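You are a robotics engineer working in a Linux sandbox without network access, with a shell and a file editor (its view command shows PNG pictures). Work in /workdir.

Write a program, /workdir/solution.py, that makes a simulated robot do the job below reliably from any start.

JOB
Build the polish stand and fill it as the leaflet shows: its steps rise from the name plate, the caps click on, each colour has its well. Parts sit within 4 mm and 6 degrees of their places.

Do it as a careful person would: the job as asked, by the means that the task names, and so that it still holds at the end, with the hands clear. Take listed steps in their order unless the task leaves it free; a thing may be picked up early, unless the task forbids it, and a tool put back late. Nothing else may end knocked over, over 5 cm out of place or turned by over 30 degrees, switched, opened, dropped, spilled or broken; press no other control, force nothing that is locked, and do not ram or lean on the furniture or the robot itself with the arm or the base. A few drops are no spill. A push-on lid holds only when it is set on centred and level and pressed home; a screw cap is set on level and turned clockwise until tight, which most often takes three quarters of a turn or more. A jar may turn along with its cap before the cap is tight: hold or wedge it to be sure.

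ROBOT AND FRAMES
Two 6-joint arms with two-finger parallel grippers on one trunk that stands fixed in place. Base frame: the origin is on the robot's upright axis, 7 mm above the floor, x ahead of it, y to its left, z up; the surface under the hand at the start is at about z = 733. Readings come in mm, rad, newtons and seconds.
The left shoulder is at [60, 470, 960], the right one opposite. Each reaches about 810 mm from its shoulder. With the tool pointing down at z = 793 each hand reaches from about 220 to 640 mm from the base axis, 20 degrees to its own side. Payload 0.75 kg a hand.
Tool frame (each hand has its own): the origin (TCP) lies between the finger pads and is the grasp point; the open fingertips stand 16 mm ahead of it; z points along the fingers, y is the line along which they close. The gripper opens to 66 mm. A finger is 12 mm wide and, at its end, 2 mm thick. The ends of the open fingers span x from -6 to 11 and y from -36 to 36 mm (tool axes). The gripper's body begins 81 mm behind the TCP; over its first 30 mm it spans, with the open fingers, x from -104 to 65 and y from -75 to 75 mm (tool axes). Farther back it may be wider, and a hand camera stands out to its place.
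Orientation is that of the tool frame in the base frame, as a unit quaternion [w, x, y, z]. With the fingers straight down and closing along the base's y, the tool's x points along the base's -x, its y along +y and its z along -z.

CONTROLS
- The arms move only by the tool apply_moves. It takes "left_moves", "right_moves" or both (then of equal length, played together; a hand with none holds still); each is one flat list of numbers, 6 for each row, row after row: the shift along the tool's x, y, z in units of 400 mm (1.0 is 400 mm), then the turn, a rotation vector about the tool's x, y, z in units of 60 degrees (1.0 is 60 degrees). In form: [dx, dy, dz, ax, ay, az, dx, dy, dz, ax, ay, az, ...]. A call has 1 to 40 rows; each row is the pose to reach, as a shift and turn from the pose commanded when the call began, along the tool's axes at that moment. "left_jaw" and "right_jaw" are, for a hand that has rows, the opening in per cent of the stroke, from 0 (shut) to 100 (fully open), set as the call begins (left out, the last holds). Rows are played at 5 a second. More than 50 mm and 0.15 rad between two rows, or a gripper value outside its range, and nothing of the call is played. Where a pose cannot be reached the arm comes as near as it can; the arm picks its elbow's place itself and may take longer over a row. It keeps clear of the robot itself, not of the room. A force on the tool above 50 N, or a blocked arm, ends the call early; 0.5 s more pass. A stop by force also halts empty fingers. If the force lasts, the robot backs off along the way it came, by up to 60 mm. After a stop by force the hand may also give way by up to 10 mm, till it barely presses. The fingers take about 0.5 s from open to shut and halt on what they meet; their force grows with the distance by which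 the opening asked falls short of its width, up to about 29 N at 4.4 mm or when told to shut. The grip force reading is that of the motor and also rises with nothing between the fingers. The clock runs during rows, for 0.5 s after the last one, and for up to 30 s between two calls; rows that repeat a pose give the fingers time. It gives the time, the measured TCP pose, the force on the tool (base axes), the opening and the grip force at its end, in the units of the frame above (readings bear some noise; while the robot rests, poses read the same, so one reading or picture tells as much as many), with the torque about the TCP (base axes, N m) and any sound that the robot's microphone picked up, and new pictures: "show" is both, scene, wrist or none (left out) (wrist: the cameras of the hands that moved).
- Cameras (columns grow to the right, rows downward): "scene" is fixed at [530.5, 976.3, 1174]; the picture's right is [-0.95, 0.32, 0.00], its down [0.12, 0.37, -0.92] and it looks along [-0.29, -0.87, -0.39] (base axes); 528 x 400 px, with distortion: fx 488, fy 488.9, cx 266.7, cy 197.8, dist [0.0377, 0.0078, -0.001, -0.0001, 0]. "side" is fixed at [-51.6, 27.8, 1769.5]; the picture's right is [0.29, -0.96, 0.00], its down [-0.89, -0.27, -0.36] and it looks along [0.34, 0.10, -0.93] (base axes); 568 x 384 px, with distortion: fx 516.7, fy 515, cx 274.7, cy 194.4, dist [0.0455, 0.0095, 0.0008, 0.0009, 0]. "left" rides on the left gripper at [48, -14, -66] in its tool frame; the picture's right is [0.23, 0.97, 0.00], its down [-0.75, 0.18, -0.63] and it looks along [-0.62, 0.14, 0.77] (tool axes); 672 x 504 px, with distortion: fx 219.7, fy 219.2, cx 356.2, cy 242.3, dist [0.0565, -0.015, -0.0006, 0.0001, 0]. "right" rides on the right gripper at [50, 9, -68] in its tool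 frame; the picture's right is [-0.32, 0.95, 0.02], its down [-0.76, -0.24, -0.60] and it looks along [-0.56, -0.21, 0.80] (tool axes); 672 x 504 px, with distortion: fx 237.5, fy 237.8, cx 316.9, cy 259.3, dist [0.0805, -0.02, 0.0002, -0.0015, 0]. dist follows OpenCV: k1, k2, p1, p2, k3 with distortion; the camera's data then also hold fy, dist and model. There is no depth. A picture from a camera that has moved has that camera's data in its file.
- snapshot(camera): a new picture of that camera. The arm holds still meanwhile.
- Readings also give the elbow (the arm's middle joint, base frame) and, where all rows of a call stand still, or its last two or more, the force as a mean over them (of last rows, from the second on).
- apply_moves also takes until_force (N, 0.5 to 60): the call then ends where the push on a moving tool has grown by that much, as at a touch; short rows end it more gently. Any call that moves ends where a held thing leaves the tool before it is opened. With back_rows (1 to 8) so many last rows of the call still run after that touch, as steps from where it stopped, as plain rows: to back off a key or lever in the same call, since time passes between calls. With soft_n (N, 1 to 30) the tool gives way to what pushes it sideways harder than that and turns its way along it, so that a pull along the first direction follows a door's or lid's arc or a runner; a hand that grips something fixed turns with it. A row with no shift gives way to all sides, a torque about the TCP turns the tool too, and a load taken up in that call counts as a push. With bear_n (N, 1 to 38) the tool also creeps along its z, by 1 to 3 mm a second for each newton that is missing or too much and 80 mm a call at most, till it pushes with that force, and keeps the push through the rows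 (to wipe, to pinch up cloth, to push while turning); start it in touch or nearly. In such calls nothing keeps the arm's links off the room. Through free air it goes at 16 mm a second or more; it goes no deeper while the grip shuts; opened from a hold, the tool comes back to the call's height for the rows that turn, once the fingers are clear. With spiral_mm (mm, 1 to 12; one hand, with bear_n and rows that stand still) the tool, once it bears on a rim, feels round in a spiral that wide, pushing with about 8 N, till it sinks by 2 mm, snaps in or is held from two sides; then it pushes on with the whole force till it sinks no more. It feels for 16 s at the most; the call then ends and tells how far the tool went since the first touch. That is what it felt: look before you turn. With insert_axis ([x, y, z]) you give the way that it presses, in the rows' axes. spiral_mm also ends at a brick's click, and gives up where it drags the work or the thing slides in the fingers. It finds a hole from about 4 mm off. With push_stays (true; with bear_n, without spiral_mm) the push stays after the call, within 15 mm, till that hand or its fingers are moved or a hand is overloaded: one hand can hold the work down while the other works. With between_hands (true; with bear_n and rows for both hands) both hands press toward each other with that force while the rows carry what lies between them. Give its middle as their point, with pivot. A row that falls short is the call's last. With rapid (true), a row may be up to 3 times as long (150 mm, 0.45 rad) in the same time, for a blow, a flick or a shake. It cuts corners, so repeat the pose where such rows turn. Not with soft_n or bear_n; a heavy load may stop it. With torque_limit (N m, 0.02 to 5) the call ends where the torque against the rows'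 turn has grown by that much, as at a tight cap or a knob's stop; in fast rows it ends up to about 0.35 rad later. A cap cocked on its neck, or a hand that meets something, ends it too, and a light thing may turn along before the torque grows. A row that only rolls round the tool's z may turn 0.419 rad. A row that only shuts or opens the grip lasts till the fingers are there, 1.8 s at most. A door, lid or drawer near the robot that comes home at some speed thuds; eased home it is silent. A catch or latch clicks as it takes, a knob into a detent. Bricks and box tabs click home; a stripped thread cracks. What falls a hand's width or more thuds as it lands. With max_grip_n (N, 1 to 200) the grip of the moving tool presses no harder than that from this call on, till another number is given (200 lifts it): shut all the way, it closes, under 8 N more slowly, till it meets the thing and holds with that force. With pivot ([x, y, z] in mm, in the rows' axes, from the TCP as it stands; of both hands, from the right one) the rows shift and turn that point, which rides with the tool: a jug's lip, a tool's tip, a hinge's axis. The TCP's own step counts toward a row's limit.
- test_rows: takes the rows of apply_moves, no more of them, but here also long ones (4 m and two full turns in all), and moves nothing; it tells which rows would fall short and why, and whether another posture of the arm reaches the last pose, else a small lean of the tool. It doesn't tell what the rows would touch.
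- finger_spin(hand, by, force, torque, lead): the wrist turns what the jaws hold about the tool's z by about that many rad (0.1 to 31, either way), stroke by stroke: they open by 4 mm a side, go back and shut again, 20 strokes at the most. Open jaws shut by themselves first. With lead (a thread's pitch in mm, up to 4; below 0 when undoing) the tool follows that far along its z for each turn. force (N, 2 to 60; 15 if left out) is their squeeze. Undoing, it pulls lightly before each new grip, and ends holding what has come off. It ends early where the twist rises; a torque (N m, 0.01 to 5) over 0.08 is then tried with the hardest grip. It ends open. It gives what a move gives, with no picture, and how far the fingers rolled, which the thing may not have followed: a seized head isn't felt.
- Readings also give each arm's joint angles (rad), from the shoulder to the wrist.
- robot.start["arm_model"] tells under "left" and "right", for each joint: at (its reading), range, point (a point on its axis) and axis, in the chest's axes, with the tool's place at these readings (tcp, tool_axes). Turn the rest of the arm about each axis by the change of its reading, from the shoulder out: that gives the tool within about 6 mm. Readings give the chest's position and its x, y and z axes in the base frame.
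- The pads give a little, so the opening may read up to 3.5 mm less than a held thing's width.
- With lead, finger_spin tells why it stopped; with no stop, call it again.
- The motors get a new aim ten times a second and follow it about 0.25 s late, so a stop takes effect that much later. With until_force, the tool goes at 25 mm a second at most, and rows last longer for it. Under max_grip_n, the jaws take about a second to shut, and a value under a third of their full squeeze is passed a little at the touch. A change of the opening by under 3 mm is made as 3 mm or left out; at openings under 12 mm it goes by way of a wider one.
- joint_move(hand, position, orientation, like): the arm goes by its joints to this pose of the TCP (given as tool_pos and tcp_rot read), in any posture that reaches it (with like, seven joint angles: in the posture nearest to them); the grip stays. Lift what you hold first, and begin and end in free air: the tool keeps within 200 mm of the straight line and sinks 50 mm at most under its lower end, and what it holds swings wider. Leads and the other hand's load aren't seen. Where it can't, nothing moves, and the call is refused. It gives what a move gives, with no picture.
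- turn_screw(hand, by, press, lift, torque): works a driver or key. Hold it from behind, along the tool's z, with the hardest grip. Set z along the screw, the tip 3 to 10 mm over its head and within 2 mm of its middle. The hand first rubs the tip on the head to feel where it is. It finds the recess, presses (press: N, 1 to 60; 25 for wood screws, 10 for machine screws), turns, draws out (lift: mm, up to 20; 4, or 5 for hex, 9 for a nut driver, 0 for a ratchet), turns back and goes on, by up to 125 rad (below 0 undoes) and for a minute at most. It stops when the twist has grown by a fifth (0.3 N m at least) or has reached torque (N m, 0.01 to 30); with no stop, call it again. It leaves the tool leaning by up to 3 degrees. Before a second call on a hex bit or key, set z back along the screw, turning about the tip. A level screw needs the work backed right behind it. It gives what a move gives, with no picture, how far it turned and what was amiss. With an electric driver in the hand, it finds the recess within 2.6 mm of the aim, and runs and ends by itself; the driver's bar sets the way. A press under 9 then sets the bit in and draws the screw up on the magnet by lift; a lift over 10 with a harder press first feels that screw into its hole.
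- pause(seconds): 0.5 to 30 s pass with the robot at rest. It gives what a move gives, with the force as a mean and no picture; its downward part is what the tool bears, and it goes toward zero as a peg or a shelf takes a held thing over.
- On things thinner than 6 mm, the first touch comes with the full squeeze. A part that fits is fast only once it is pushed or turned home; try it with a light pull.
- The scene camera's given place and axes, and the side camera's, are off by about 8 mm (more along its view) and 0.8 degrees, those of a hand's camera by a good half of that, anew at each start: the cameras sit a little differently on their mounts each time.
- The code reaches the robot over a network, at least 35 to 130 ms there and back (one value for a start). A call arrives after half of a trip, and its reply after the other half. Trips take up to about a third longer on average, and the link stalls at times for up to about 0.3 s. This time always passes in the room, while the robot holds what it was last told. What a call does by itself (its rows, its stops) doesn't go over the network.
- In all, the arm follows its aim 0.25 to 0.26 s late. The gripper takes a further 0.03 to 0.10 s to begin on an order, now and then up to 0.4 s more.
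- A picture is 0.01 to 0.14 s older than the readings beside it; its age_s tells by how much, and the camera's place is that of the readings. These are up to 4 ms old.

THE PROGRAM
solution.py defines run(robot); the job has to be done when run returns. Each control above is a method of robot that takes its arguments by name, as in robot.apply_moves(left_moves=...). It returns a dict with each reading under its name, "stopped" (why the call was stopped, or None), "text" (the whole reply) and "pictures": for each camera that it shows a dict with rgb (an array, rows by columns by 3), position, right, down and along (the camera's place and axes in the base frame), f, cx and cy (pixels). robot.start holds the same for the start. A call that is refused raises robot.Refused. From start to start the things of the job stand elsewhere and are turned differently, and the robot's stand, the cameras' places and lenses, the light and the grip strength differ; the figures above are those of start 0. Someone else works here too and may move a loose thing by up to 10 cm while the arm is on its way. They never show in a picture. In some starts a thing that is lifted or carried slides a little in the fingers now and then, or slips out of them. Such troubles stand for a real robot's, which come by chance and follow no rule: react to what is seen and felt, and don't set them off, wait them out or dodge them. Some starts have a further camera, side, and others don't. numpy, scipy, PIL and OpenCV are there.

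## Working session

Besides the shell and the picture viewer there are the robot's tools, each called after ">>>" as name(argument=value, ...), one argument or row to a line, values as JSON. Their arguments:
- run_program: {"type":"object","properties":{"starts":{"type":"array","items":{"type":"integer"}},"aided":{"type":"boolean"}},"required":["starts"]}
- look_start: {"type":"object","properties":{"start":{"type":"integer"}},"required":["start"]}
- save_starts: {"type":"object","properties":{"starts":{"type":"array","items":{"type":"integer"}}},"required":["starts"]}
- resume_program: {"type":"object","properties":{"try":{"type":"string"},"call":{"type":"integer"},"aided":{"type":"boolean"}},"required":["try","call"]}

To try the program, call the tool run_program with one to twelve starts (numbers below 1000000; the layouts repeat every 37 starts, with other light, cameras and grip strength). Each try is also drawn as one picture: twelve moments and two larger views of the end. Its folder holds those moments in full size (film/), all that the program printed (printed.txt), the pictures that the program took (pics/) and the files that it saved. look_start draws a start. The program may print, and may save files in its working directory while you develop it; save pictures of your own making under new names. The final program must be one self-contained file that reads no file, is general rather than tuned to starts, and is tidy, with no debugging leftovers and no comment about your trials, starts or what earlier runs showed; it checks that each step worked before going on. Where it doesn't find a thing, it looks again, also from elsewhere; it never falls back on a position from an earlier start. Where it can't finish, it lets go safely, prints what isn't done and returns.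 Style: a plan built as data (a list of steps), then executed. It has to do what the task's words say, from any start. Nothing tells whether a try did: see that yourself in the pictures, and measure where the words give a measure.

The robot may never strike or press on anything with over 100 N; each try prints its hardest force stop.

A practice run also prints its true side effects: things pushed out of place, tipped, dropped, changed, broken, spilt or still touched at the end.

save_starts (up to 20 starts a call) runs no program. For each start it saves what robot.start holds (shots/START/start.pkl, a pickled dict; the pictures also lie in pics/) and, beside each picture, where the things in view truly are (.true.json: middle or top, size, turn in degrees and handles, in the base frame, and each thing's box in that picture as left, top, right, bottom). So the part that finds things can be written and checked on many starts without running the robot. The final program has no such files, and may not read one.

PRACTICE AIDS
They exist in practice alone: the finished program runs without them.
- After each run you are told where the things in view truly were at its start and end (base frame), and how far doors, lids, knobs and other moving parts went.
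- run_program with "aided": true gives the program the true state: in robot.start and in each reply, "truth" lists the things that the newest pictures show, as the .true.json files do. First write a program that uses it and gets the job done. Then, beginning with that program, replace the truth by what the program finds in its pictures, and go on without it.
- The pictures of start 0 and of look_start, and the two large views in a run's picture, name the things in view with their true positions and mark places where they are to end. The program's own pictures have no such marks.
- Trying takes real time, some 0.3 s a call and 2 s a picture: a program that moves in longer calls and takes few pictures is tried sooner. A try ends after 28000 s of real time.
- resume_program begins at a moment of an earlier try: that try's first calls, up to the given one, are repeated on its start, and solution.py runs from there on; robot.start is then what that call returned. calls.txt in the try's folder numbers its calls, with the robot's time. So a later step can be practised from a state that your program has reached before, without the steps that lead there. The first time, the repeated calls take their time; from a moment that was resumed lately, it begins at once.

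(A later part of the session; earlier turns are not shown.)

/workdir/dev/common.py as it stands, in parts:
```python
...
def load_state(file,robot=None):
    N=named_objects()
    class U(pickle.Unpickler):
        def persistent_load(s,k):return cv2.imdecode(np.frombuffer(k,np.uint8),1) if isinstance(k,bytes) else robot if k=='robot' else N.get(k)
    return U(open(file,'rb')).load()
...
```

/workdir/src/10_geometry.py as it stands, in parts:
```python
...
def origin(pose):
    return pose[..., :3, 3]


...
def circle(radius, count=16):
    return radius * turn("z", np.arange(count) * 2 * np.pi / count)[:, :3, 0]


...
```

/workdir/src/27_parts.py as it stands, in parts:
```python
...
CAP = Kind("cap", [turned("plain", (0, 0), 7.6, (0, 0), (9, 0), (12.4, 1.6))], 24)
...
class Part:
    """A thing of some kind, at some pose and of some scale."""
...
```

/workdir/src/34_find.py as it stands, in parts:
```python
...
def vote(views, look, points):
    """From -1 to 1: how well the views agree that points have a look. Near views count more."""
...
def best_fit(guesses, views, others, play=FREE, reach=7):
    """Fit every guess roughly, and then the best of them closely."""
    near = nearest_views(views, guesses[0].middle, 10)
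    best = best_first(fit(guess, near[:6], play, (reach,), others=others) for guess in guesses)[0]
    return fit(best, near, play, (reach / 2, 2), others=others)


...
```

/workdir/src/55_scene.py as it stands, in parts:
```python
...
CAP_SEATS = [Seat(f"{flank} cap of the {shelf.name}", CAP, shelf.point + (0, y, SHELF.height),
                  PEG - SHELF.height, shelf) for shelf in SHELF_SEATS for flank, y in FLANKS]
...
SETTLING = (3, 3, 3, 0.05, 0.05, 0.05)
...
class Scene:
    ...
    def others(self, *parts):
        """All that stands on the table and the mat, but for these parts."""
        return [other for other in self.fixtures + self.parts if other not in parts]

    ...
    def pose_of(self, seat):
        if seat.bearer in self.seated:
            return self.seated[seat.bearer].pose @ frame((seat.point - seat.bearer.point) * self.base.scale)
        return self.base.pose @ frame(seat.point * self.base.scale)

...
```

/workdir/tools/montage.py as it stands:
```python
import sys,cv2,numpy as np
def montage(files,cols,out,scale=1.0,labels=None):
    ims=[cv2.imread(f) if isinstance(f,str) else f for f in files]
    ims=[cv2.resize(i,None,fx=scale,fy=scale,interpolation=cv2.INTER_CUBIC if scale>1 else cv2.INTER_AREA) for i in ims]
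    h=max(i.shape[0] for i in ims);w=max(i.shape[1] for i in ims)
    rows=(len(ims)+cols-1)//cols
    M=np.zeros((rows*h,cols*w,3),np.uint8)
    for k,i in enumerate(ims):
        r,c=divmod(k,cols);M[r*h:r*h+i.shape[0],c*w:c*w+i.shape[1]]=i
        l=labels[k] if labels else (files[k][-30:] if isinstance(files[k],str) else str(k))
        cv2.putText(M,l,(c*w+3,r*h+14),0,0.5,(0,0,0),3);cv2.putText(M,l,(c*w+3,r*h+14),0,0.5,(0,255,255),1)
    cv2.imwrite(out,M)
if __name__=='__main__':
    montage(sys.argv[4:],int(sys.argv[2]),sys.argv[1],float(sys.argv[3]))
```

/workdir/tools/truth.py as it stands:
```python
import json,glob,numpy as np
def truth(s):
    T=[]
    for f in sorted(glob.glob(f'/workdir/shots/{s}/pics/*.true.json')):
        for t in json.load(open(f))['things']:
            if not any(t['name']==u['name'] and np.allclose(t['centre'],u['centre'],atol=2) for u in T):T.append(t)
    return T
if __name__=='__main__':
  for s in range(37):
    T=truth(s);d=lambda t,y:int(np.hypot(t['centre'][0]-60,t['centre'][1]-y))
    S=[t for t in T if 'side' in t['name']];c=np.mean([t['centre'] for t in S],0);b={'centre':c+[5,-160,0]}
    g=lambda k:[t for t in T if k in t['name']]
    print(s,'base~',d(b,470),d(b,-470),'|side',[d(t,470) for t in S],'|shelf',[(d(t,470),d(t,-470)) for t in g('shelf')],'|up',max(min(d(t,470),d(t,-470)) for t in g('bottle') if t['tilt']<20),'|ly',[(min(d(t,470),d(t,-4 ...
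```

```bash
cd /workdir && cat src/32_fit.py src/34_find.py; cat tools/t_update.py
```

```text
# ---------------------------------------------------------------- fitting a part to pictures

SIGHT = np.r_[1.5, 3.5, np.arange(7, 170, 6)]
ACROSS = np.arange(-15, 16)


def hidden(points, eye, others, margin=-0.3):
    """Which points other parts hide from the eye."""
    rays = points[:, None] + unit(eye - points)[:, None] * SIGHT[:, None]
    covered = np.zeros(len(points), bool)
    for other in others:
        near = np.flatnonzero(norm(rays[:, ::3] - other.middle, axis=2).min(1) < other.kind.extent + 12)
        if len(near):
            covered[near] |= other.distance(rays[near]).min(1) < margin
    return covered


def outline(part, view, others=()):
    """Visible points of a part's outline (in its own axes), their outward way in the picture
    and the piece that each belongs to."""
    points, tangents, owners = [], [], []
    for number, piece in enumerate(part.kind.pieces):
        if piece.look is None:
            continue
        pixels = view.project(part.point(piece.corners)).astype(np.float32)
        order = cv2.convexHull(pixels, returnPoints=False)[:, 0]
        order = np.r_[order, order[0]]
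        length = np.r_[0, np.cumsum(norm(np.diff(pixels[order], axis=0), axis=1))]
        if cv2.contourArea(pixels[order]) <= 0.9 * length[-1]:
            continue
        count = int(np.clip(length[-1] / 4, 10, 70))
        marks = np.interp((np.arange(count) + 0.5) / count * length[-1], length, np.arange(len(order)))
        start, end = piece.corners[order[marks.astype(int)]], piece.corners[order[marks.astype(int) + 1]]
        points.extend(start + (end - start) * (marks % 1)[:, None])
        tangents.extend(unit(end - start))
        owners.extend([number] * count)
    points, tangents, owners = np.reshape(points, (-1, 3)), np.reshape(tangents, (-1, 3)), np.array(owners, int)
    pixels = view.project(part.point(points))
    keep = np.flatnonzero(view.shows("anything", pixels) > 0)
    rays = points[keep, None] + unit(part.local(view.eye) - points[keep])[:, None] * SIGHT[:, None]
    looks = np.array([piece.look for piece in part.kind.pieces])[owners[keep]]
    covered = hidden(part.point(points[keep]), view.eye, others)
    for number, piece in enumerate(part.kind.pieces):
        if piece.solid:
            seam = (looks == piece.look) & (piece.distance(points[keep]) < 0.5)
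            covered |= (owners[keep] != number) & (seam | (piece.distance(rays).min(1) < -0.1))
    keep = keep[~covered]
    along = unit(view.project(part.point(points[keep] + 0.2 * tangents[keep])) - pixels[keep])
    return points[keep], along[:, ::-1] * [1, -1], owners[keep]


def edges_across(view, pixels, outward, stride, looks):
    """Places (pixels outward) and strengths (0 to 1) of the edges that cross short lines."""
    line = pixels[:, None] + (outward * stride[:, None])[:, None] * ACROSS[:, None]
    aside = (outward[:, ::-1] * [1, -1])[:, None]
    colours = sum(cv2.remap(view.rgb, (line + k * aside).astype(np.float32), None, cv2.INTER_LINEAR)
                  .astype(np.float32) for k in (-0.8, 0, 0.8)) / 3
    change = (2 * (colours[:, 1:-3] - colours[:, 3:-1]) + colours[:, :-4] - colours[:, 4:]) / 3
    size = norm(change, axis=2)
    before, peak, after = size[:, :-2], size[:, 1:-1], size[:, 2:]
    lighter = change[:, 1:-1].sum(2) > 0
    warmth = np.log((colours[..., 0] + 8) / (colours[..., 2] + 8))
    warmer = warmth[:, :-6] - warmth[:, 6:] > 0.015
    looks = looks[:, None]
    fitting = np.select([looks == "dark", looks == "light", looks == "plain"], [~lighter, lighter, True], warmer)
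    fitting &= (peak >= before) & (peak > after) & (view.shows("anything", line[:, 3:-3]) > 0)
    fine = np.clip((after - before) / np.maximum(2 * (2 * peak - before - after), 1e-6), -0.5, 0.5)
    return (ACROSS[3:-3] + fine) * stride[:, None], fitting * peak ** 2 / (peak ** 2 + 20 ** 2), 1 - 2.0 * lighter


def gather_edges(part, views, axes, reach, others):
    """For each outline point: the edges near it, the pixels to a mm there, its piece, and how
    it moves when the part shifts, turns (both in the given axes) and grows."""
    found = []
    looks = np.array([piece.look for piece in part.kind.pieces])
    for view in views:
        local, outward, owners = outline(part, view, others)
        if len(local):
            points = part.point(local)
            pixels = view.project(points)
            slope = np.stack([dot(view.project(points + 0.1 * axis) - pixels, outward) / 0.1
                              for axis in axes[:3, :3].T], 1)
            grow = dot(slope, (points - origin(part.pose)) @ axes[:3, :3])
            zoom = norm(slope, axis=1)
            found.append(edges_across(view, pixels, outward, np.maximum(0.55, reach * zoom / 12), looks[owners])
                         + (zoom, owners, np.c_[slope, np.cross(carry(inverse(axes), points), slope), grow]))
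    return [np.concatenate(column) for column in zip(*found)]


def fit(part, views, play, reaches=(6, 2), axes=None, growth=0.0, others=()):
    """The part, moved so that its outline lies on the pictures' edges.

    `play` is how far it is likely to be off along and about the axes. The result's `support`
    is the share of its visible outline that has an edge, and `seen` is how much was visible.
    """
    axes = frame(part.middle) if axes is None else axes
    spread = np.r_[play, growth, 0.3]
    result, total = part.at(part.pose), np.zeros(8)
    for reach in reaches:
        found = gather_edges(result, views, axes, reach, others)
        if not found:
            return part.at(part.pose)
        place, strength, glare, zoom, owners, moves = found
        start = total[:7].copy()
        for blur in np.geomspace(reach / 2, max(reach / 10, 0.3), 8):
            miss = place - (moves @ ((total[:7] - start) * spread[:7]))[:, None] - glare * total[7] * spread[7]
            width = np.maximum(blur * zoom, 0.6)
            belief = strength * np.exp(-0.5 * (miss / width[:, None]) ** 2)
            belief *= strength / (belief.sum(1, keepdims=True) + 0.1)
            weight = belief.sum(1) + 1e-9
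            rows = np.c_[moves, dot(belief, glare) / weight] * spread
            weighted = rows.T * weight / (0.6 + width ** 2)
            total += np.linalg.solve(weighted @ rows + np.eye(8), weighted @ (dot(belief, miss) / weight) - total)
        step = (total[:7] - start) * spread[:7]
        result.pose = axes @ nudge(np.eye(4), step[:6]) @ inverse(axes) @ result.pose
        result.scale *= 1 + step[6]
    backing = (strength * (abs(miss) < np.maximum(0.6 * zoom, 0.9)[:, None])).max(1)
    result.support, result.seen = backing.mean(), len(backing)
    result.backing = np.array([backing[owners == k].sum() / max(np.sum(owners == k), 8)
                               for k in range(len(part.kind.pieces))])
    return result
# ---------------------------------------------------------------- finding parts

FREE = (8, 8, 8, 0.2, 0.2, 0.2)
MAP_PITCH = 4
MAP = grid(np.arange(150, 900, MAP_PITCH), np.arange(-640, 900, MAP_PITCH), [0])[:, :, 0]


def vote(views, look, points):
    """From -1 to 1: how well the views agree that points have a look. Near views count more."""
    total, weight = 0, 0.1
    for view in views:
        shown = view.shows(look, view.project(points))
        shown = shown * np.minimum(300 / norm(points - view.eye, axis=-1), 1) ** 2
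        total, weight = total + shown, weight + abs(shown)
    return total / weight


def brightness(views, points, normal=Z):
    """Log brightness at a grid of points, each view taken against its own mean."""
    total, weight = 0, 0.1
    for view in views:
        level = np.log(view.colours(points).sum(2) + 30)
        level -= np.log(view.rgb[::8, ::8].sum(2) + 30).mean()
        steep = np.isfinite(level) * (unit(view.eye - points) @ normal) ** 4
        total, weight = total + np.nan_to_num(level) * steep, weight + steep
    return total / weight


def pattern_places(picture, pieces, count, yaws=np.radians(np.arange(-90, 90, 5))):
    """The level poses on the MAP at which pieces stand out best from their surroundings."""
    cells = int(norm(pieces[0].half[:2]) + 16) // MAP_PITCH
    patch = grid(*[np.arange(-cells, cells + 1) * MAP_PITCH] * 2, [0])[:, :, 0]
    scores = []
    for yaw in yaws:
        kernel = 0
        for piece in pieces:
            gap = piece.distance(patch @ turn("z", yaw)[:3, :3] + Z * piece.middle[2])
            inside, around = gap <= 0, (gap > 0) & (gap < 12)
            kernel += (inside / inside.sum() - around / around.sum()) * (-1 if piece.look == "dark" else 1)
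        scores.append(cv2.filter2D(picture.astype(np.float32), -1, kernel, borderType=cv2.BORDER_CONSTANT))
    best, which = np.max(scores, 0), np.argmax(scores, 0)
    peaks = sorted(zip(*np.nonzero(best == maximum_filter(best, 15))), key=lambda cell: -best[cell])
    return [(best[cell], frame(MAP[cell]) @ turn("z", yaws[which[cell]])) for cell in peaks[:count]]


def crossings(starts, ways, other_starts, other_ways):
    """Where pairs of rays come closest, how close, and the sine of the angle between them."""
    normal = np.cross(ways, other_ways)
    square = np.maximum(dot(normal, normal), 1e-9)
    span = other_starts - starts
    first = starts + ways * (dot(np.cross(span, other_ways), normal) / square)[..., None]
    second = other_starts + other_ways * (dot(np.cross(span, ways), normal) / square)[..., None]
    return (first + second) / 2, norm(first - second, axis=-1), np.sqrt(square)


def blob_rays(view, look):
    depth = cv2.distanceTransform(view.mask(look), cv2.DIST_L2, 3)
    core = (depth > 1.2) & (depth > 0.7 * cv2.dilate(depth, np.ones((13, 13))))
    _, _, sizes, centres = cv2.connectedComponentsWithStats(core.astype(np.uint8))
    rays = view.rays(centres[np.argsort(-sizes[:, cv2.CC_STAT_AREA])])[1:]
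    return rays[rays[:, 2] < -0.15][:60]


def spots(views, look, low, high):
    """Middles of small things of a look between two heights, the best attested first."""
    rays = [blob_rays(view, look) for view in views]
    points = [np.zeros((0, 3))]
    for k, view in enumerate(views):
        for other, other_rays in zip(views[:k], rays):
            point, miss, sine = crossings(view.eye, rays[k][:, None], other.eye, other_rays[None])
            inside = ((point > MAP[0, 0] + Z * low) & (point < MAP[-1, -1] + Z * high)).all(-1)
            points.append(point[inside & (miss < 3) & (sine > 0.15)])
    points = np.concatenate(points)
    points = points[vote(views, look, points) > 0]
    tree = cKDTree(points)
    left, found = np.ones(len(points), bool), []
    for k in np.argsort(-tree.query_ball_point(points, 3, return_length=True)):
        if left[k]:
            found.append(points[tree.query_ball_point(points[k], 4)].mean(0))
            left[tree.query_ball_point(found[-1], 11)] = False
    return found


def well_seen(part):
    return part.seen > min(1.5 * part.kind.extent, 200)


def best_first(parts):
    return sorted(parts, key=lambda part: -part.support * part.seen / (part.seen + part.kind.extent / 2))


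def best_fit(guesses, views, others, play=FREE, reach=7):
    """Fit every guess roughly, and then the best of them closely."""
    near = nearest_views(views, guesses[0].middle, 10)
    best = best_first(fit(guess, near[:6], play, (reach,), others=others) for guess in guesses)[0]
    return fit(best, near, play, (reach / 2, 2), others=others)


def apart(point, others, gap=3):
    return all(other.distance(point) > gap for other in others)


def borne(part, mat, known, slack):
    """Whether a part could rest where it is: on the table, on the mat or on the stand."""
    corners = part.point(part.kind.corners)
    feet = corners[corners[:, 2] < part.lowest + 4] - 3 * Z
    return -9 < part.lowest - mat.lowest < slack or any(
        other.distance(feet).min() < 3 for other in known if other.kind in (BASE, SHELF))


def find_base(views):
    places = []
    for height in range(740, 790, 10):
        picture = brightness(views, MAP + Z * height)
        places += [(score, raised(pose, height - BASE.height))
                   for score, pose in pattern_places(picture, BASE.pieces[1:], 2)]
    for _, pose in sorted(places, key=lambda place: -place[0]):
        base = fit(Part(BASE, pose), nearest_views(views, origin(pose), 16), FREE, (12, 6, 3, 2), growth=0.03)
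        if base.backing[1:].min() > 0.4:
            return base
    return None


def find_leaflet(calibration, floor):
    """The sloping plane that holds most features, slid along itself till the chart is in its place."""
    points, miss, sine = crossings(*calibration.rays())
    points = points[(miss < 1) & (sine > 0.15) & (points[:, 2] > floor + 25) & (abs(points[:, 0] - 700) < 300)]
    trios = np.random.default_rng(0).choice(points, (500, 3))
    normals = unit(np.cross(trios[:, 1] - trios[:, 0], trios[:, 2] - trios[:, 0]))
    on = abs(normals @ points.T - dot(normals, trios[:, 0])[:, None]) < 2
    points = points[on[np.argmax(on.sum(1) * (abs(abs(normals[:, 2]) - 0.5) < 0.3))]]
    normal = np.linalg.eigh(np.cov(points.T))[1][:, 0]
    normal *= np.sign(normal[2])
    plane = frame(points.mean(0), np.roll(upright_axes(normal), -1, 1))
    plane = plane @ frame(Y * ((floor - plane[2, 3]) / plane[2, 1] + 158))
    strip = grid(np.arange(-300, 500, 2), CHART[1] + np.arange(-30, 31, 5), [0])[:, :, 0]
    level = np.quantile(brightness(nearest_views(calibration.views, origin(plane), 12), carry(plane, strip),
                                   normal), 0.9, axis=1)
    score = np.convolve(level, np.repeat([1 / 12, -1 / 45, 1 / 12], [6, 45, 6]), "valid")
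    guess = Part(LEAFLET, plane @ frame(X * (strip[28 + score.argmax(), 0, 0] - CHART[0])))
    chart = guess.pose @ frame(np.r_[CHART, 0])
    leaflet = fit(guess, nearest_views(calibration.views, origin(chart)), (5, 5, 0.5, 0, 0, 0), axes=chart)
    return leaflet if leaflet.backing[1] > 0.4 else None


def with_walls_found(basin, views):
    """Move each wall of a basin to where its rim shows best."""
    for way in np.array([(0, -1), (-1, 0), (1, 0), (0, 1)]):
        rim = basin.kind.pieces[1]
        kinds = [basin_kind(rim.middle[:2] + way * step, rim.half[:2] + abs(way) * step) for step in range(-24, 25, 6)]
        basin = best_first(fit(Part(kind, basin.pose, basin.scale), views, (4, 4, 2, 0, 0, 0.005), (8, 3), growth=0.01)
                           for kind in kinds)[0]
    return basin


def find_basins(views, mat, known):
    rim = BASIN.pieces[1]
    band = [slab(look, (0, 0), rim.half[:2] + width, 0, radius=rim.radius + width)
            for look, width in (("light", 5), ("dark", -7))]
    picture = vote(views, "edge", MAP + Z * (mat.lowest + rim.middle[2]))
    guesses = [Part(BASIN, raised(pose, mat.lowest)) for way in mat.pose[:3, :2].T
               for _, pose in pattern_places(picture, band, 12, [heading(way)])]
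    fits = [fit(guess, views, (8, 8, 3, 0, 0, 0.05), (16, 8, 4, 2), growth=0.01)
            for guess in guesses if apart(guess.middle, known + [mat], 130)]
    fits = [with_walls_found(basin, views) for basin in best_first(fits)[:2]]
    return [basin for basin in best_first(fits) if basin.support > 0.45]


def find_shelves(views, mat, known):
    for height in mat.middle[2] + np.array([10, 25, 40]):
        picture = np.maximum(vote(views, "bamboo", MAP + Z * height), -0.6)
        for score, pose in pattern_places(picture, SHELF.pieces[:1], 8):
            guess = Part(SHELF, raised(pose, height - 12), mat.scale)
            if score > 0.4 and apart(guess.middle, known):
                shelf = best_fit([guess], views, known, reach=12)
                if shelf.support > 0.5:
                    yield shelf


def find_sides(views, mat, known):
    floor = mat.lowest
    pegs = [peg for peg in spots(views, "copper", floor, floor + 145) if apart(peg, known)][:40]
    low_peg, high_peg = (SIDE.pieces[k].middle * mat.scale for k in (-3, -1))
    own = frame((low_peg + high_peg) / 2, upright_axes(high_peg - low_peg))
    for high in sorted(pegs, key=lambda peg: -peg[2]):
        for low in pegs:
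            middle = (low + high) / 2
            if (abs(norm(high - low) - norm(high_peg - low_peg)) > 7 or vote(views, "copper", middle) < -0.5
                    or not (apart(high, known) and apart(low, known))):
                continue
            poses = frame(middle, upright_axes(high - low)) @ turn("x", np.arange(4) * np.pi / 2) @ inverse(own)
            guesses = [Part(SIDE, pose, mat.scale) for pose in poses]
            guesses = [guess for guess in guesses if -8 < guess.lowest - floor < 32 and guess.up[2] > -0.3]
            if guesses:
                side = best_fit(guesses, views, known)
                if side.support > 0.45 and side.backing[-3:].min() > 0.3:
                    yield side


def hollowness(cap, views, others):
    """Above zero if the end that should be open shows a hole, below if it is plain, zero if unseen."""
    total, weight = 0, 0.02
    points = cap.point(np.r_[[0 * Z], circle(1.5, 6), circle(2.8, 8), circle(5, 8)])
    for view in nearest_views(views, cap.middle, 12):
        level = np.log(view.colours(points[None])[0].sum(1) + 20)
        if np.isfinite(level).all() and not hidden(points, view.eye, others).any():
            facing = max(unit(cap.middle - view.eye) @ cap.up - 0.5, 0) * (200 / norm(view.eye - cap.middle)) ** 2
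            total, weight = total + facing * (min(np.ptp(level), 0.8) - 0.5), weight + facing
    return total / weight


def with_hole_found(cap, views, others):
    other_way = cap.at(cap.pose @ frame(Z * CAP.height * cap.scale) @ turn("x", np.pi))
    cap.note = [hollowness(part, views, others) for part in (cap, other_way)]  #dev
    if hollowness(other_way, views, others) > hollowness(cap, views, others):
        cap.pose = other_way.pose
    return cap


def find_caps(views, mat, known):
    def standing_out(point):
        return (vote(views, "copper", point + circle(4, 8)).mean()
                - np.quantile(vote(views, "copper", point + circle(15)), 0.85))

    lying = turn("z", np.arange(4) * np.pi / 4) @ turn("y", np.pi / 2)
    points = [point for point in spots(views, "copper", mat.lowest, mat.lowest + 135) if apart(point, known, 4)
              and borne(Part(CAP, frame(point - Z * CAP.height / 2)), mat, known, 32)]
    caps = []
    for point in sorted(points, key=standing_out, reverse=True)[:12]:
        for turns, doubt in (([np.eye(4)], 0), (lying, 0.1)):
            guesses = [Part(CAP, pose, mat.scale) for pose in frame(point) @ turns @ frame(-Z * CAP.height / 2)]
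            cap = best_fit(guesses, views, known, (4, 4, 4, 0.02, 0.02, 0.3), 5)
            cap.support -= doubt
            if cap.support > 0.3 and standing_out(cap.middle) > 0.4 and apart(cap.middle, known, 4.5):
                caps.append(cap)
    for cap in best_first(caps):
        if apart(cap.middle, [part for part in known if part.kind is CAP], 7):
            yield with_hole_found(cap, views, known)


def find_bottles(views, mat, known):
    floor = mat.lowest
    leans = np.radians(np.r_[[(0, 0)], combinations(np.arange(0, 360, 20), [55, 72, 90])])
    turns = turn("z", leans[:, 0]) @ turn("y", leans[:, 1]) @ frame(-BOTTLE.pieces[1].middle * mat.scale)
    axis = np.outer([15, 25, 41, 47, 56, 62], Z)
    for point in spots(views, "dark", floor + 5, floor + 185):
        guesses = [Part(BOTTLE, pose, mat.scale) for pose in frame(point) @ turns] if apart(point, known) else []
        guesses = [guess for guess in guesses if borne(guess, mat, known, 32 if guess.up[2] > 0.9 else 22)]
        if not guesses:
            continue
        dark = vote(views, "dark", np.array([guess.point(axis) for guess in guesses])) @ [-1, -1, 1, 1, 1, 1] / 6
        guesses = [guesses[k] for k in np.argsort(-dark)[:8] if dark[k] > max(dark.max() - 0.3, 0.1)]
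        if guesses:
            bottle = best_fit(guesses, views, known)
            if bottle.support > 0.5 and bottle.backing[1] > 0.5:
                yield bottle


FINDERS = {BASIN: find_basins, SHELF: find_shelves, BOTTLE: find_bottles, SIDE: find_sides, CAP: find_caps}


def find_parts(kind, count, views, mat, known):
    """Up to so many parts of a kind that are not known yet."""
    known, found = list(known), []
    for part in FINDERS[kind](views, mat, known) if count > 0 else ():
        if well_seen(part) and apart(part.middle, known):
            known.append(part)
            found.append(part)
            if len(found) == count:
                break
    return found
"""redo update on saved states with one part of each kind forgotten"""
from env import *
import io,contextlib
for f in sum((sorted(glob.glob(f'runs/{a}*/state_[0-9]*')) for a in sys.argv[1:]),[]):
    w=load_state(f);S=w.scene;V=w.last_views
    if len(V)>10:continue
    gone=[min(S.all(k),key=lambda p:norm(p.middle-w.spot)) for k in (CAP,BOTTLE)];gone=[p for p in gone if norm(p.middle-w.spot)<130]
    S.parts=[p for p in S.parts if p not in gone];old=list(S.parts);up=[p.up[2] for p in old];n=len([p for p in S.seated.values() if p in old]);t=time.time();o=io.StringIO()
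    with contextlib.redirect_stdout(o):S.update(V)
    new=[p for p in S.parts if p not in old]
    print(f[5:],len(V),'%.1fs'%(time.time()-t),'seated',n,len(S.seated),'| refound',[(g.kind.name,round(min([norm(g.middle-p.middle) for p in new if p.kind is g.kind]+[999]))) for g in gone],'| lost',[desc(p)[:40] for p in old if p not in S.parts],'| flipped',sum(abs(p.up[2]-u)>.5 for p,u in zip(old,up)),[desc(p) for p in new if all(norm(g.middle-p.middle)>5 for g in gone)])
```

```bash
cd /workdir && cat src/40_arm.py src/50_plan.py; cat tools/ed.py
```

```text
# ---------------------------------------------------------------- moving an arm

STROKE = 66.0
ROW_SHIFT, ROW_TURN, MOST_ROWS, MOST_LAG = 45.0, 0.135, 40, 110.0
SAG = np.radians([0, 1.25, 0.45, 0, -0.05, 0])
FRICTION = np.radians([0.12, 0.9, 0.45, 0.15, 0.35, 0.2])
STIFFNESS = np.array([200, 250, 400, 40, 130, 20])
TURNING_ROUND = 0.001
STIR_SIZE, STIR_RATE = np.array([1 / 500, 0, 0, 0, 1 / 240, 0]), np.array([1.05, 0, 0, 0, 0.74, 0])


class Arm:
    """One arm. Poses given to it are true ones; `aim` holds the joint angles last commanded."""

    def __init__(self, robot, name):
        self.robot, self.name = robot, name
        self.linkage = Linkage(robot.start["arm_model"][name], np.array(robot.start["chest position"]))
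        self.outward = np.sign(self.linkage.shoulder[1])
        self.errors = np.zeros(len(ERROR_SIZE))
        self.aim, self.astray, self.sounds = None, True, []
        self.white = np.ones(3, np.float32)
        self.load = self.grip = self.held = self.source = None
        self.park = pointing((330, 470 * self.outward, 1060))
        self.note(robot.start)
        self.bracket = inverse(self.read) @ self.view.read

    def note(self, reply):
        quaternion = np.roll(reply[self.name + "_tcp_rot"], -1)
        self.read = frame(reply[self.name + "_tool_pos"], Rotation.from_quat(quaternion).as_matrix())
        self.angles = np.array(reply[self.name + "_joint angles"])[MOVING] * self.linkage.signs
        self.opening = reply[self.name + "_opening"]
        self.sounds += [(sound, origin(self.tool)) for sound in str(reply.get("heard", "")).split(",") if sound]
        self.force = np.array(reply[self.name + "_force"])  #dev
        if "heard" in reply and type(self.robot).__name__ == "Recorder": print("    HEARD", reply["heard"])  #dev
        if self.name in reply.get("pictures", {}):
            self.view = View(self, reply["pictures"][self.name])

    def true_angles(self, angles):
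        return angles + self.errors[:6] + self.errors[6:12] * (angles - MID_POSTURE)

    def motor_angles(self, angles):
        return MID_POSTURE + (angles - self.errors[:6] - MID_POSTURE) / (1 + self.errors[6:12])

    def correction(self, angles):
        return self.linkage.tool(self.true_angles(angles)) @ inverse(self.linkage.tool(angles))

    @property
    def tool(self):
        return self.correction(self.angles) @ self.read

    @property
    def mount(self):
        """The camera's pose in the tool's axes."""
        return self.bracket @ nudge(np.eye(4), self.errors[12:])

    @property
    def parked(self):
        return norm(origin(self.tool) - origin(self.park)) < 60

    def lead(self, angles, way):
        """How far the aim has to be ahead of joints that move this way (-1 to 1 for each)."""
        reach = norm((origin(self.linkage.links(angles)[3]) - self.linkage.shoulder)[..., :2], axis=-1)
        load = np.ones(np.shape(angles))
        load[..., 1] = reach / 520
        return FRICTION * (0.4 + 0.6 * load) * way - SAG * load

    def resting_aim(self):
        return np.clip(self.linkage.angles(self.read) + self.lead(self.angles, 0), self.linkage.low, self.linkage.high)

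    def hold(self):
        """Command the arm to where it is; after a stop that is the only way to know its aim."""
        aim = self.resting_aim()
        pose = self.linkage.tool(aim)
        like = np.zeros(7)
        like[MOVING] = self.angles * self.linkage.signs
        self.note(self.robot.joint_move(
            hand=self.name, position=origin(pose).tolist(), like=like.tolist(),
            orientation=np.roll(Rotation.from_matrix(pose[:3, :3]).as_quat(), 1).tolist()))
        self.aim, self.astray = aim, False

    def regain(self):
        """Hold the arm; where that is refused, get a little clear first."""
        try:
            self.hold()
        except self.robot.Refused:
            self.aim = self.linkage.angles(self.read)
            self.line(frame(30 * (Z + unit(origin(self.park) - origin(self.tool)))) @ self.tool, pace=8)
            self.hold()

    def send(self, aims, opening=None, look=False):
        """Play joint aims, one row each unless they lie too far apart for that."""
        aims = [self.aim] + list(np.clip(aims, self.linkage.low, self.linkage.high))
        k = 1
        while k < len(aims):
            step = between(*self.linkage.tool(np.array(aims[k - 1:k + 1])))
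            if norm(step[:3]) > 49 or norm(step[3:]) > 0.147:
                aims.insert(k, (aims[k - 1] + aims[k]) / 2)
            else:
                k += 1
        options = {} if opening is None else {self.name + "_jaw": float(np.clip(100 * opening / STROKE, 0, 100))}
        for k in range(1, len(aims), MOST_ROWS):
            part = np.array(aims[k:k + MOST_ROWS])
            steps = between(np.eye(4), inverse(self.linkage.tool(self.aim)) @ self.linkage.tool(part))
            options[self.name + "_moves"] = (steps / np.repeat([400, np.pi / 3], 3)).ravel().tolist()
            if look and k + MOST_ROWS >= len(aims):
                options["show"] = "wrist"
            reply = self.robot.apply_moves(**options)
            self.aim = part[-1]
            self.note(reply)
            lag = norm(origin(self.read) - origin(self.linkage.tool(self.aim)))
            if reply["stopped"] or "out of reach" in reply["text"] or lag > MOST_LAG:
                self.aim, self.astray = self.linkage.angles(self.read), True
                print("    ", [line for line in reply["text"].splitlines() if "out of reach" in line], lag)  #dev
                raise Trouble(f"the {self.name} arm {reply['stopped'] or 'fell short'}")

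    def follow(self, path, pace=ROW_SHIFT, stir=0, **options):
        """Move along closely spaced true joint angles, at most `pace` mm in a row, easing out at the end.

        On the way the fingertips sway to all sides by `stir` mm.
        """
        poses = self.linkage.tool(path)
        steps = between(poses[:-1], poses[1:])
        cost = np.r_[0, np.cumsum(np.maximum(norm(steps[:, :3], axis=1) / pace,
                                             norm(steps[:, 3:], axis=1) / ROW_TURN) + 1e-9)]
        ease = min(0.3, cost[-1] / 3)
        marks = np.r_[np.linspace(0, cost[-1] - ease, int(cost[-1] - ease) + 2), cost[-1]]
        path = np.array([np.interp(marks, cost, joint) for joint in self.motor_angles(path).T]).T
        path[:-2] += stir * STIR_SIZE * np.sin(np.outer(np.arange(len(path) - 2), STIR_RATE))
        trail, aims = path[0], []
        for angles in path[1:]:
            trail = np.clip(trail, angles - TURNING_ROUND, angles + TURNING_ROUND)
            aims.append(angles + self.lead(angles, (angles - trail) / TURNING_ROUND))
        self.send(aims + aims[-1:], **options)

    def path(self, first, second):
        angles = np.unwrap(self.linkage.angles(straight(first, second)), axis=0)
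        return np.clip(angles, self.linkage.low, self.linkage.high)

    def line(self, pose, **options):
        self.follow(self.path(self.tool, pose), **options)

    def sweep(self, pose, **options):
        """Move along a straight line, turning the hand as the joints would turn it."""
        start = self.tool
        turned = self.linkage.tool(np.linspace(*self.linkage.angles(np.array([start, pose])), 25))
        self.follow(self.linkage.angles(frame(np.linspace(origin(start), origin(pose), 25), turned[:, :3, :3])),
                    **options)

    def ease(self):
        """Take the strain off the joints, so that the hand stays put when it lets go."""
        self.send([self.resting_aim()])

    def push(self, pose, force):
        """Aim beyond a pose by as much as presses the fingertips straight down with a force."""
        angles = self.linkage.angles(pose)
        torque = -force * self.linkage.rates(angles, carry(pose, FINGERTIPS))[2] / 1000
        aim = self.motor_angles(angles) + self.lead(angles, np.tanh(torque)) + torque / STIFFNESS
        self.send(np.linspace(self.aim, aim, 4)[[1, 2, 3, 3]])

    def stay(self, rows=1, **options):
        self.send([self.aim] * rows, **options)
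# ---------------------------------------------------------------- planning grips and ways

ROOMY = 30.0


class Grip:
    """A way to hold a part: by what point, how deep behind the fingertips, and how the hand is turned.

    With a skew the open fingers come down askew, and turn the part into line as they close.
    """

    def __init__(self, point, width, depth, yaw, lean, spin, cost, play=12, skew=0):
        self.point, self.width, self.cost = np.array(point, float), width, cost + abs(skew) / 20
        self.play, self.skew = play, np.radians(skew)
        self.pad = FINGERTIPS - depth * Z
        self.turned = pointing((0, 0, 0), yaw, lean, spin)

    def pose(self, scale, askew=False):
        """The tool's pose in the part's axes."""
        return frame(self.point * scale) @ turn("x", self.skew * askew) @ self.turned @ frame(-self.pad)

    def opening(self, scale):
        return self.width * scale + self.play


def depth_for(drop, lean):
    """The depth at which a leaning fingertip's corner reaches so far below the gripped point."""
    lean = np.radians(abs((lean + 45) % 90 - 45))
    return (drop - 6 * np.sin(lean)) / np.cos(lean)


def awkward(lean):
    return 0.3 * (lean / 45) ** 2


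def cap_grips(leans, ways):
    """Grips with each lean and each (offset from the axis, skew, play)."""
    return [Grip((offset, 0, 6.2), 15.2, depth_for(4.7, lean), 0, lean, spin,
                 awkward((lean + 45) % 90 - 45) + abs(offset) / 6, play, skew)
            for spin, lean in combinations((0, 180), leans) for offset, skew, play in ways
            if not offset or abs(lean - 90) > (30 if offset > 0 else 55)]


def bottle_grips(leans, skews):
    grips = []
    for spin, lean, skew in combinations((0, 180), leans, skews):
        rest = {"yaw": 0, "lean": lean, "spin": spin, "play": 12 + abs(skew) / 3, "skew": skew}
        if lean <= 120:
            grips.append(Grip((0, 0, 55 - lean / 12), 15.5, 9, cost=awkward(min(lean, 45)), **rest))
        if 35 <= lean <= 150:
            grips += [Grip((0, 0, 17), 27.5, depth_for(drop, lean), cost=cost, **rest)
                      for drop, cost in ((9, 0.3), (5, 0.5)) if not (skew and drop > 5)]
    return grips


def usual_grips():
    leans = range(0, 181, 15)
    grips = {SIDE: [], SHELF: [], CAP: cap_grips(leans, [(0, 0, 12)]), BOTTLE: bottle_grips(leans, [0])}
    for spin in (0, 180):
        for lean in range(-45, 46, 15):
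            grips[SIDE] += [Grip((8, 0, 48), 8, 10, 0, lean, spin, awkward(lean) + spin / 400),
                            Grip((36, 0, 72), 8, 10, 0, lean, spin, awkward(lean) + 0.1)]
            grips[SHELF] += [Grip((0, y, z), 42, depth_for(4.5, lean), 90, lean, spin,
                                  awkward(lean) + awkward(y) + z / 10 - 0.65) for y in (0, 25, 50) for z in (6.5, 9)]
            grips[SHELF].append(Grip((0, WELL_PITCH / 2, 10), 13, depth_for(4.5, lean), 0, lean, spin,
                                     awkward(lean) + 0.6, play=24))
        for lean in (-45, -30, 30, 45):
            grips[SIDE].append(Grip((STEP, 0, 76), STEP, 7, 90, lean, spin, awkward(lean) + 0.3))
    return grips


GRIPS = usual_grips()
FINE_LEANS = np.arange(0, 181, 7.5)
SPARE_GRIPS = {CAP: cap_grips(FINE_LEANS, [(0, 0, 8), (-3, 0, 9), (3, 0, 9), (0, -15, 10), (0, 15, 10)]),
               BOTTLE: bottle_grips(FINE_LEANS, (0, -15, 15, -30, 30))}


def clearance(points, obstacles, enough=ROOMY):
    """How far each point is from the nearest obstacle, up to what is enough."""
    flat = points.reshape(-1, 3)
    x, y, z = flat.T.copy()
    gaps = np.full(len(flat), float(enough))
    for obstacle in obstacles:
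        corners = obstacle.point(obstacle.kind.corners)
        low, high = corners.min(0) - enough, corners.max(0) + enough
        near = np.flatnonzero((z < high[2]) & (y > low[1]) & (y < high[1]) & (x > low[0]) & (x < high[0]))
        if len(near):
            gaps[near] = np.minimum(gaps[near], obstacle.distance(flat[near]))
    return gaps.reshape(points.shape[:-1])


def strain(arm, tools):
    """The cost of tool poses for the joints; infinite where they, or a short lift, are out of reach."""
    slack = np.min([arm.linkage.slack(arm.motor_angles(arm.linkage.angles(raised(tools, lift))))
                    for lift in (0, 30)], 0)
    return np.where(slack > 0, 4 * np.maximum(0.42 - slack, 0) ** 2, np.inf)


def tightness(arm, tools, opening, obstacles):
    """The cost of coming down to tool poses among obstacles; infinite where the arm would touch."""
    hand = hand_points(opening, arm.mount)
    wanted = np.interp(hand[:, 2], (-72, -10), (14, 5))
    points = carry(backed(tools, [0, 18, 40]), hand) + np.outer(hand[:, 2] > 0, 4 * Z)
    forearm = carry(arm.linkage.links(arm.linkage.angles(tools))[2], FOREARM)
    gaps = clearance(points, obstacles, 14).min(0)
    room = np.minimum((gaps / wanted).min(1), clearance(forearm, obstacles, 20).min(1) / 10 - 1)
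    fits = (gaps > np.interp(hand[:, 2], (-60, -15), (3.5, -1))).all(1) & (room > -0.4)
    return np.where(fits, 3 * np.maximum(1 - room, 0) ** 2 + 8 * np.maximum(0.25 - room, 0), np.inf)


def easiest(arms, tools, opening, obstacles, costs=0):
    """The arm and the one of some tool poses that suit best; None if none will do."""
    totals = np.array([strain(arm, tools) + costs + 0.3 * arm.parked for arm in arms])
    for arm, row in zip(arms, totals):
        if np.isfinite(row).any():
            row[np.isfinite(row)] += tightness(arm, tools[np.isfinite(row)], opening, obstacles)
    arm, tool = np.unravel_index(totals.argmin(), totals.shape)
    return (arms[arm], tools[tool]) if np.isfinite(totals.min()) else None


# One carry: the part is gripped in the pose `start` and let go in the pose `end`.
Hop = namedtuple("Hop", "arm grip start end")
Route = namedtuple("Route", "part cost hops")


def cheapest_route(costs, tolls, goals):
    """The cost, and pose and grip numbers by turns, of the way from pose 0 to one of the goals."""
    totals = np.r_[0, np.full(len(costs) - 1, np.inf)]
    routes = [[0]] * len(costs)
    for _ in range(4):
        holding = totals[:, None] + costs
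        sources = holding.argmin(0)
        arriving = holding.min(0) + costs + tolls[:, None]
        routes = [routes[sources[grip]] + [grip, pose] if arriving[pose, grip] < totals[pose] else routes[pose]
                  for pose, grip in enumerate(arriving.argmin(1))]
        totals = np.minimum(totals, arriving.min(1))
    goal = min(goals, key=lambda pose: totals[pose], default=None)
    return (np.inf, []) if goal is None or np.isinf(totals[goal]) else (totals[goal], routes[goal])


def grip_costs(part, arm, grip, tools, misses):
    """The cost of some tool poses of a grip, room aside. Those like earlier misses cost more."""
    costs = np.full(tools.shape[:-2], np.inf)
    sound = (tools[..., 2, 2] < -0.2) & (abs(tools[..., 2, 1]) < 0.52)
    hand = hand_points(grip.opening(part.scale), arm.mount)
    hand = carry(part.pose @ grip.pose(part.scale, True), hand[hand[:, 2] < 5])
    if sound.any() and part.distance(hand, part.kind.hollows).min() > 3.4:
        tools = tools[sound]
        doubt = sum(np.exp(-norm((tools - miss) * [2, 2, 2, 0.05], axis=(1, 2)) ** 2) for miss in misses)
        costs[sound] = grip.cost + strain(arm, tools) + 2 * tools[:, 2, 1] ** 2 + 0.3 * (1 + tools[:, 2, 2]) + doubt
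    return costs


def spare_holds(part, arms, obstacles, misses):
    """The arms and spare grips that can take a part from where it is, the better ones first."""
    offers = []
    for arm in arms:
        for grip in SPARE_GRIPS.get(part.kind, ()):
            if not (grip.skew and part.kind is BOTTLE and part.up[2] > 0.9):
                tools = part.levelled() @ part.kind.spins @ grip.pose(part.scale, True)
                offers.append((grip_costs(part, arm, grip, tools, misses), tools, arm, grip))
    for costs, tools, arm, grip in sorted(offers, key=lambda offer: offer[0].min()):
        if np.isfinite(costs.min()) and easiest([arm], tools, grip.opening(part.scale), obstacles, costs):
            yield arm, grip


def plan_route(part, goals, rests, arms, obstacles, misses=(), coming=(), spares=0):
    """The best carries that bring a part into one of the goal poses, by way of resting poses if need be.

    Goals and rests are (pose, cost); at these the coming obstacles count too. Room for the hand
    is checked only for grips that a best route uses.
    """
    stations = [(part.levelled(), 0)] + goals + rests
    poses = np.array([pose for pose, _ in stations])[:, None] @ part.kind.spins
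    tolls = 1.0 + np.array([cost for _, cost in stations])
    holds = [(arm, grip) for arm in arms for grip in GRIPS[part.kind]]
    holds += islice(spare_holds(part, arms, obstacles, misses), spares)
    first = np.arange(len(poses))[:, None] == 0
    costs = np.stack([grip_costs(part, arm, grip, poses @ grip.pose(part.scale, first), misses)
                      for arm, grip in holds], 1)
    checked = set()
    while True:
        total, route = cheapest_route(costs.min(2), tolls, range(1, 1 + len(goals)))
        hops = list(zip(route[::2], route[1::2], route[2::2]))
        uses = {(pose, hold) for start, hold, end in hops for pose in (start, end)}
        if uses <= checked:
            return Route(part, total, [Hop(*holds[hold], *(poses[k, costs[k, hold].argmin()] for k in (start, end)))
                                       for start, hold, end in hops])
        for pose, hold in uses - checked:
            (arm, grip), spins = holds[hold], np.isfinite(costs[pose, hold])
            costs[pose, hold, spins] += tightness(arm, poses[pose, spins] @ grip.pose(part.scale, pose == 0),
                                                  grip.opening(part.scale), obstacles + list(coming) * bool(pose))
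        checked |= uses
def sub(f,a,b,n=1):
    f=__import__('glob').glob(f'/workdir/src/{f}*')[0] if isinstance(f,int) else f
    s=open(f).read();assert a in s,(f,a);open(f,'w').write(s.replace(a,b,n))
def cut(f,a,b,new):
    """replace from the start of a up to the start of b (None = end)"""
    f=__import__('glob').glob(f'/workdir/src/{f}*')[0] if isinstance(f,int) else f
    s=open(f).read();i=s.index(a);j=len(s) if b is None else s.index(b,i+1);open(f,'w').write(s[:i]+new+s[j:])
```

```bash
cd /workdir && cat src/30_views.py | sed -n 1,90p; ./py - <<'E'
from env import *
import io,contextlib
real=[];ph=[]
for f in sorted(glob.glob('runs/019*/state_[0-9]*'))+sorted(glob.glob('runs/018*/state_[0-9]*')):
    try: w=load_state(f)
    except Exception as e: continue
    S=w.scene;V=w.last_views
    for seat in CAP_SEATS:
        if seat.bearer in S.seated:
            oth=S.others(S.seated.get(seat))
            g=best_fit([Part(CAP,S.pose_of(seat),S.base.scale)],V,oth,SETTLING,4)
            v=vote(V,'copper',g.middle+circle(5.5,8)).mean()
            d=min(norm(x.eye-g.middle) for x in V)
            (real if seat in S.seated else ph).append((g.support,g.seen,v,d,norm(origin(g.pose)-origin(S.pose_of(seat)))))
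np.set_printoptions(precision=2,suppress=True)
real=np.array(real);ph=np.array(ph)
print(len(real),len(ph))
print(np.quantile(real,[0,.05,.2,.5,.95,1],axis=0))
print(ph[np.argsort(-ph[:,0])][:14])
E
```

```text
# ---------------------------------------------------------------- pictures and self-calibration

# Expected size of an arm's unknown errors: six joint offsets, six joint gains and the shift
# and turn of its camera on the bracket.
ERROR_SIZE = np.r_[np.radians([0.7, 0.7, 0.7, 3, 1.2, 1.5]), [0.003] + [0.006] * 4 + [0.001],
                   [4.0] * 3, [0.007] * 3]
MID_POSTURE = np.array([0, 0.5, 1.2, 0, 1.4, 0])
VIEW_SLACK = np.array([0.35] * 3 + [0.0009] * 3)
LENS_LIMIT = 3.0
SIFT_SHIFT = 0.25
LOOKS = ("anything", "copper", "bamboo", "dark", "edge")


class View:
    """A hand camera's picture, with the readings that went with it."""

    def __init__(self, arm, picture):
        self.arm, self.angles, self.opening = arm, arm.angles, arm.opening
        self.rgb = np.ascontiguousarray(picture["rgb"], np.uint8)
        axes = np.array([picture["right"], picture["down"], picture["along"]]).T
        self.read = frame(picture["position"], Rotation.from_matrix(axes).as_matrix())
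        self.read_tool = arm.read
        self.focal = np.array([picture["f"], picture.get("fy", picture["f"])])
        self.centre = np.array([picture["cx"], picture["cy"]])
        self.lens = np.array(picture.get("dist", np.zeros(5)), float)
        self.extra = np.zeros(6)
        self.locate()

    def locate(self):
        """Work out the true poses of camera and tool from the arm's present calibration."""
        correction = self.arm.correction(self.angles)
        self.tool = correction @ self.read_tool
        self.mounted = correction @ self.read @ nudge(np.eye(4), self.arm.errors[12:])
        self.pose = nudge(self.mounted, self.extra)
        self.eye = origin(self.pose)

    def project(self, points):
        """Pixels of points; those behind or far beside the camera land outside the picture."""
        local = (points - self.eye) @ self.pose[:3, :3]
        depth = np.maximum(local[..., 2], 1e-3)
        x, y = local[..., 0] / depth, local[..., 1] / depth
        shrink = np.minimum(1, 6 / np.maximum(np.hypot(x, y), 1))
        x, y = x * shrink, y * shrink
        r = np.minimum(x * x + y * y, LENS_LIMIT)
        k1, k2, p1, p2, k3 = self.lens
        radial = 1 + r * (k1 + r * (k2 + r * k3))
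        bent = np.stack([x * radial + 2 * p1 * x * y + p2 * (r + 2 * x * x),
                         y * radial + p1 * (r + 2 * y * y) + 2 * p2 * x * y], -1)
        return bent * self.focal + self.centre

    def bearings(self, pixels):
        """Unit directions of pixels in the camera's axes."""
        flat = ((np.asarray(pixels, float) - self.centre) / self.focal).reshape(-1, 1, 2)
        flat = cv2.undistortPointsIter(flat, np.eye(3), self.lens, None, None, (3, 20, 1e-6))[:, 0]
        return unit(np.c_[flat, np.ones(len(flat))])

    def rays(self, pixels):
        return self.bearings(pixels) @ self.pose[:3, :3].T

    def clear(self, margin):
        """A mask of the pixels that lie so far from the fingers and from the picture's rim."""
        mask = np.ones(self.rgb.shape[:2], np.uint8)
        for finger in fingers(self.opening):
            corners = self.project(carry(self.tool, finger)).astype(np.int32)
            cv2.fillConvexPoly(mask, cv2.convexHull(corners), 0)
        return cv2.erode(mask, np.ones((2 * margin + 1,) * 2), borderValue=0)

    @cached_property
    def classes(self):
        """For each pixel, one bit for each of the LOOKS."""
        colours = cv2.GaussianBlur(self.rgb.astype(np.float32), (0, 0), 0.7) / self.arm.white
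        red, yellow = np.moveaxis(-np.diff(np.log(colours + 8)), 2, 0)
        bright = np.maximum(np.maximum(colours[..., 0], colours[..., 1]), colours[..., 2])
        copper = (red > 0.1) & (red < 0.55) & (yellow > -0.03) & (yellow < red + 0.03) & (bright > 70)
        bamboo = (red > 0) & (yellow > 0.15) & (yellow > red - 0.03)
        dark = (bright < 85) & (abs(red) < 0.17) & (abs(yellow) < 0.17)
        edge = cv2.morphologyEx(np.log(bright + 10), cv2.MORPH_GRADIENT, np.ones((5, 5))) > 0.12
        return (self.clear(4) * (1 + 2 * copper + 4 * bamboo + 8 * dark + 16 * edge)).astype(np.uint8)

    def mask(self, look):
        return self.classes >> LOOKS.index(look) & 1

    def shows(self, look, pixels):
        """1 where pixels have the look, -1 where they have not and 0 where nothing is to be seen."""
        pixels = np.clip(pixels + 0.5, 0, np.array(self.classes.shape[::-1]) - 1).astype(int)
        bits = self.classes[pixels[..., 1], pixels[..., 0]].astype(np.int8)
        return 2 * (bits >> LOOKS.index(look) & 1) - (bits & 1)

    def colours(self, points):
        """White-balanced colours at points (rows, columns, 3); NaN where they are out of sight."""Traceback (most recent call last):
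  File "<stdin>", line 11, in <module>
  File "src/34_find.py", line 95, in best_fit
    best = best_first(fit(guess, near[:6], play, (reach,), others=others) for guess in guesses)[0]
           ~~~~~~~~~~^^^^^^^^^^^^^^^^^^^^^^^^^^^^^^^^^^^^^^^^^^^^^^^^^^^^^^^^^^^^^^^^^^^^^^^^^^
  File "src/34_find.py", line 89, in best_first
    return sorted(parts, key=lambda part: -part.support * part.seen / (part.seen + part.kind.extent / 2))
  File "src/34_find.py", line 95, in <genexpr>
    best = best_first(fit(guess, near[:6], play, (reach,), others=others) for guess in guesses)[0]
                      ~~~^^^^^^^^^^^^^^^^^^^^^^^^^^^^^^^^^^^^^^^^^^^^^^^^
  File "src/32_fit.py", line 100, in fit
    found = gather_edges(result, views, axes, reach, others)
  File "src/32_fit.py", line 77, in gather_edges
    local, outward, owners = outline(part, view, others)
                             ~~~~~~~^^^^^^^^^^^^^^^^^^^^
  File "src/32_fit.py", line 42, in outline
    covered = hidden(part.point(points[keep]), view.eye, others)
  File "src/32_fit.py", line 12, in hidden
    near = np.flatnonzero(norm(rays[:, ::3] - other.middle, axis=2).min(1) < other.kind.extent + 12)
                                              ^^^^^^^^^^^^
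  File "src/27_parts.py", line 106, in middle
    return self.point(Z * self.kind.height / 2)
                          ^^^^^^^^^^^^^^^^
AttributeError: 'NoneType' object has no attribute 'height'
```

```bash
cd /workdir && ./py - <<'E'
from env import *
import io,contextlib
real=[];ph=[]
for f in sorted(glob.glob('runs/019*/state_[0-9]*'))+sorted(glob.glob('runs/018*/state_[0-9]*')):
    try: w=load_state(f)
    except Exception as e: continue
    S=w.scene;V=w.last_views
    S.fixtures=[x for x in S.fixtures if x.kind]
    if not V: continue
    for seat in CAP_SEATS:
        if seat.bearer in S.seated:
            oth=S.others(S.seated.get(seat))
            g=best_fit([Part(CAP,S.pose_of(seat),S.base.scale)],V,oth,SETTLING,4)
            v=vote(V,'copper',g.middle+circle(5.5,8)).mean()
            d=min(norm(x.eye-g.middle) for x in V)
            (real if seat in S.seated else ph).append((g.support,g.seen,v,d,norm(origin(g.pose)-origin(S.pose_of(seat)))))
np.set_printoptions(precision=2,suppress=True)
real=np.array(real);ph=np.array(ph)
print(len(real),len(ph))
print(np.quantile(real,[0,.05,.2,.5,.95,1],axis=0))
print(ph[np.argsort(-ph[:,0])][:14]); print(ph[:,2].max())
E
```

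```text
279 71
[[  0.     0.    -0.85  97.99   0.  ]
 [  0.5   10.    -0.36 123.04   0.32]
 [  0.6   27.     0.   149.65   0.57]
 [  0.72  52.     0.55 185.64   0.86]
 [  0.91 128.1    0.97 281.87   2.1 ]
 [  0.96 193.     0.98 472.13   2.91]]
[[  0.93   5.     0.38 245.76   5.58]
 [  0.67  20.    -0.93 111.01   4.75]
 [  0.59  20.    -0.93 107.87   4.73]
 [  0.58   8.    -0.22  87.01   3.36]
 [  0.58  10.    -0.22 141.27   2.56]
 [  0.58   7.     0.22 124.07   2.62]
 [  0.55  14.    -0.77 222.53   4.81]
 [  0.54  13.    -0.   113.93   6.36]
 [  0.54  20.    -0.93 108.72   4.57]
 [  0.52  15.    -0.91 297.48   4.44]
 [  0.51  28.    -0.47 140.78   4.79]
 [  0.51  20.    -0.94 107.6    2.1 ]
 [  0.5   28.    -0.78 128.48   5.75]
 [  0.5    5.    -0.77 235.32   5.97]]
0.38355487111908526
```

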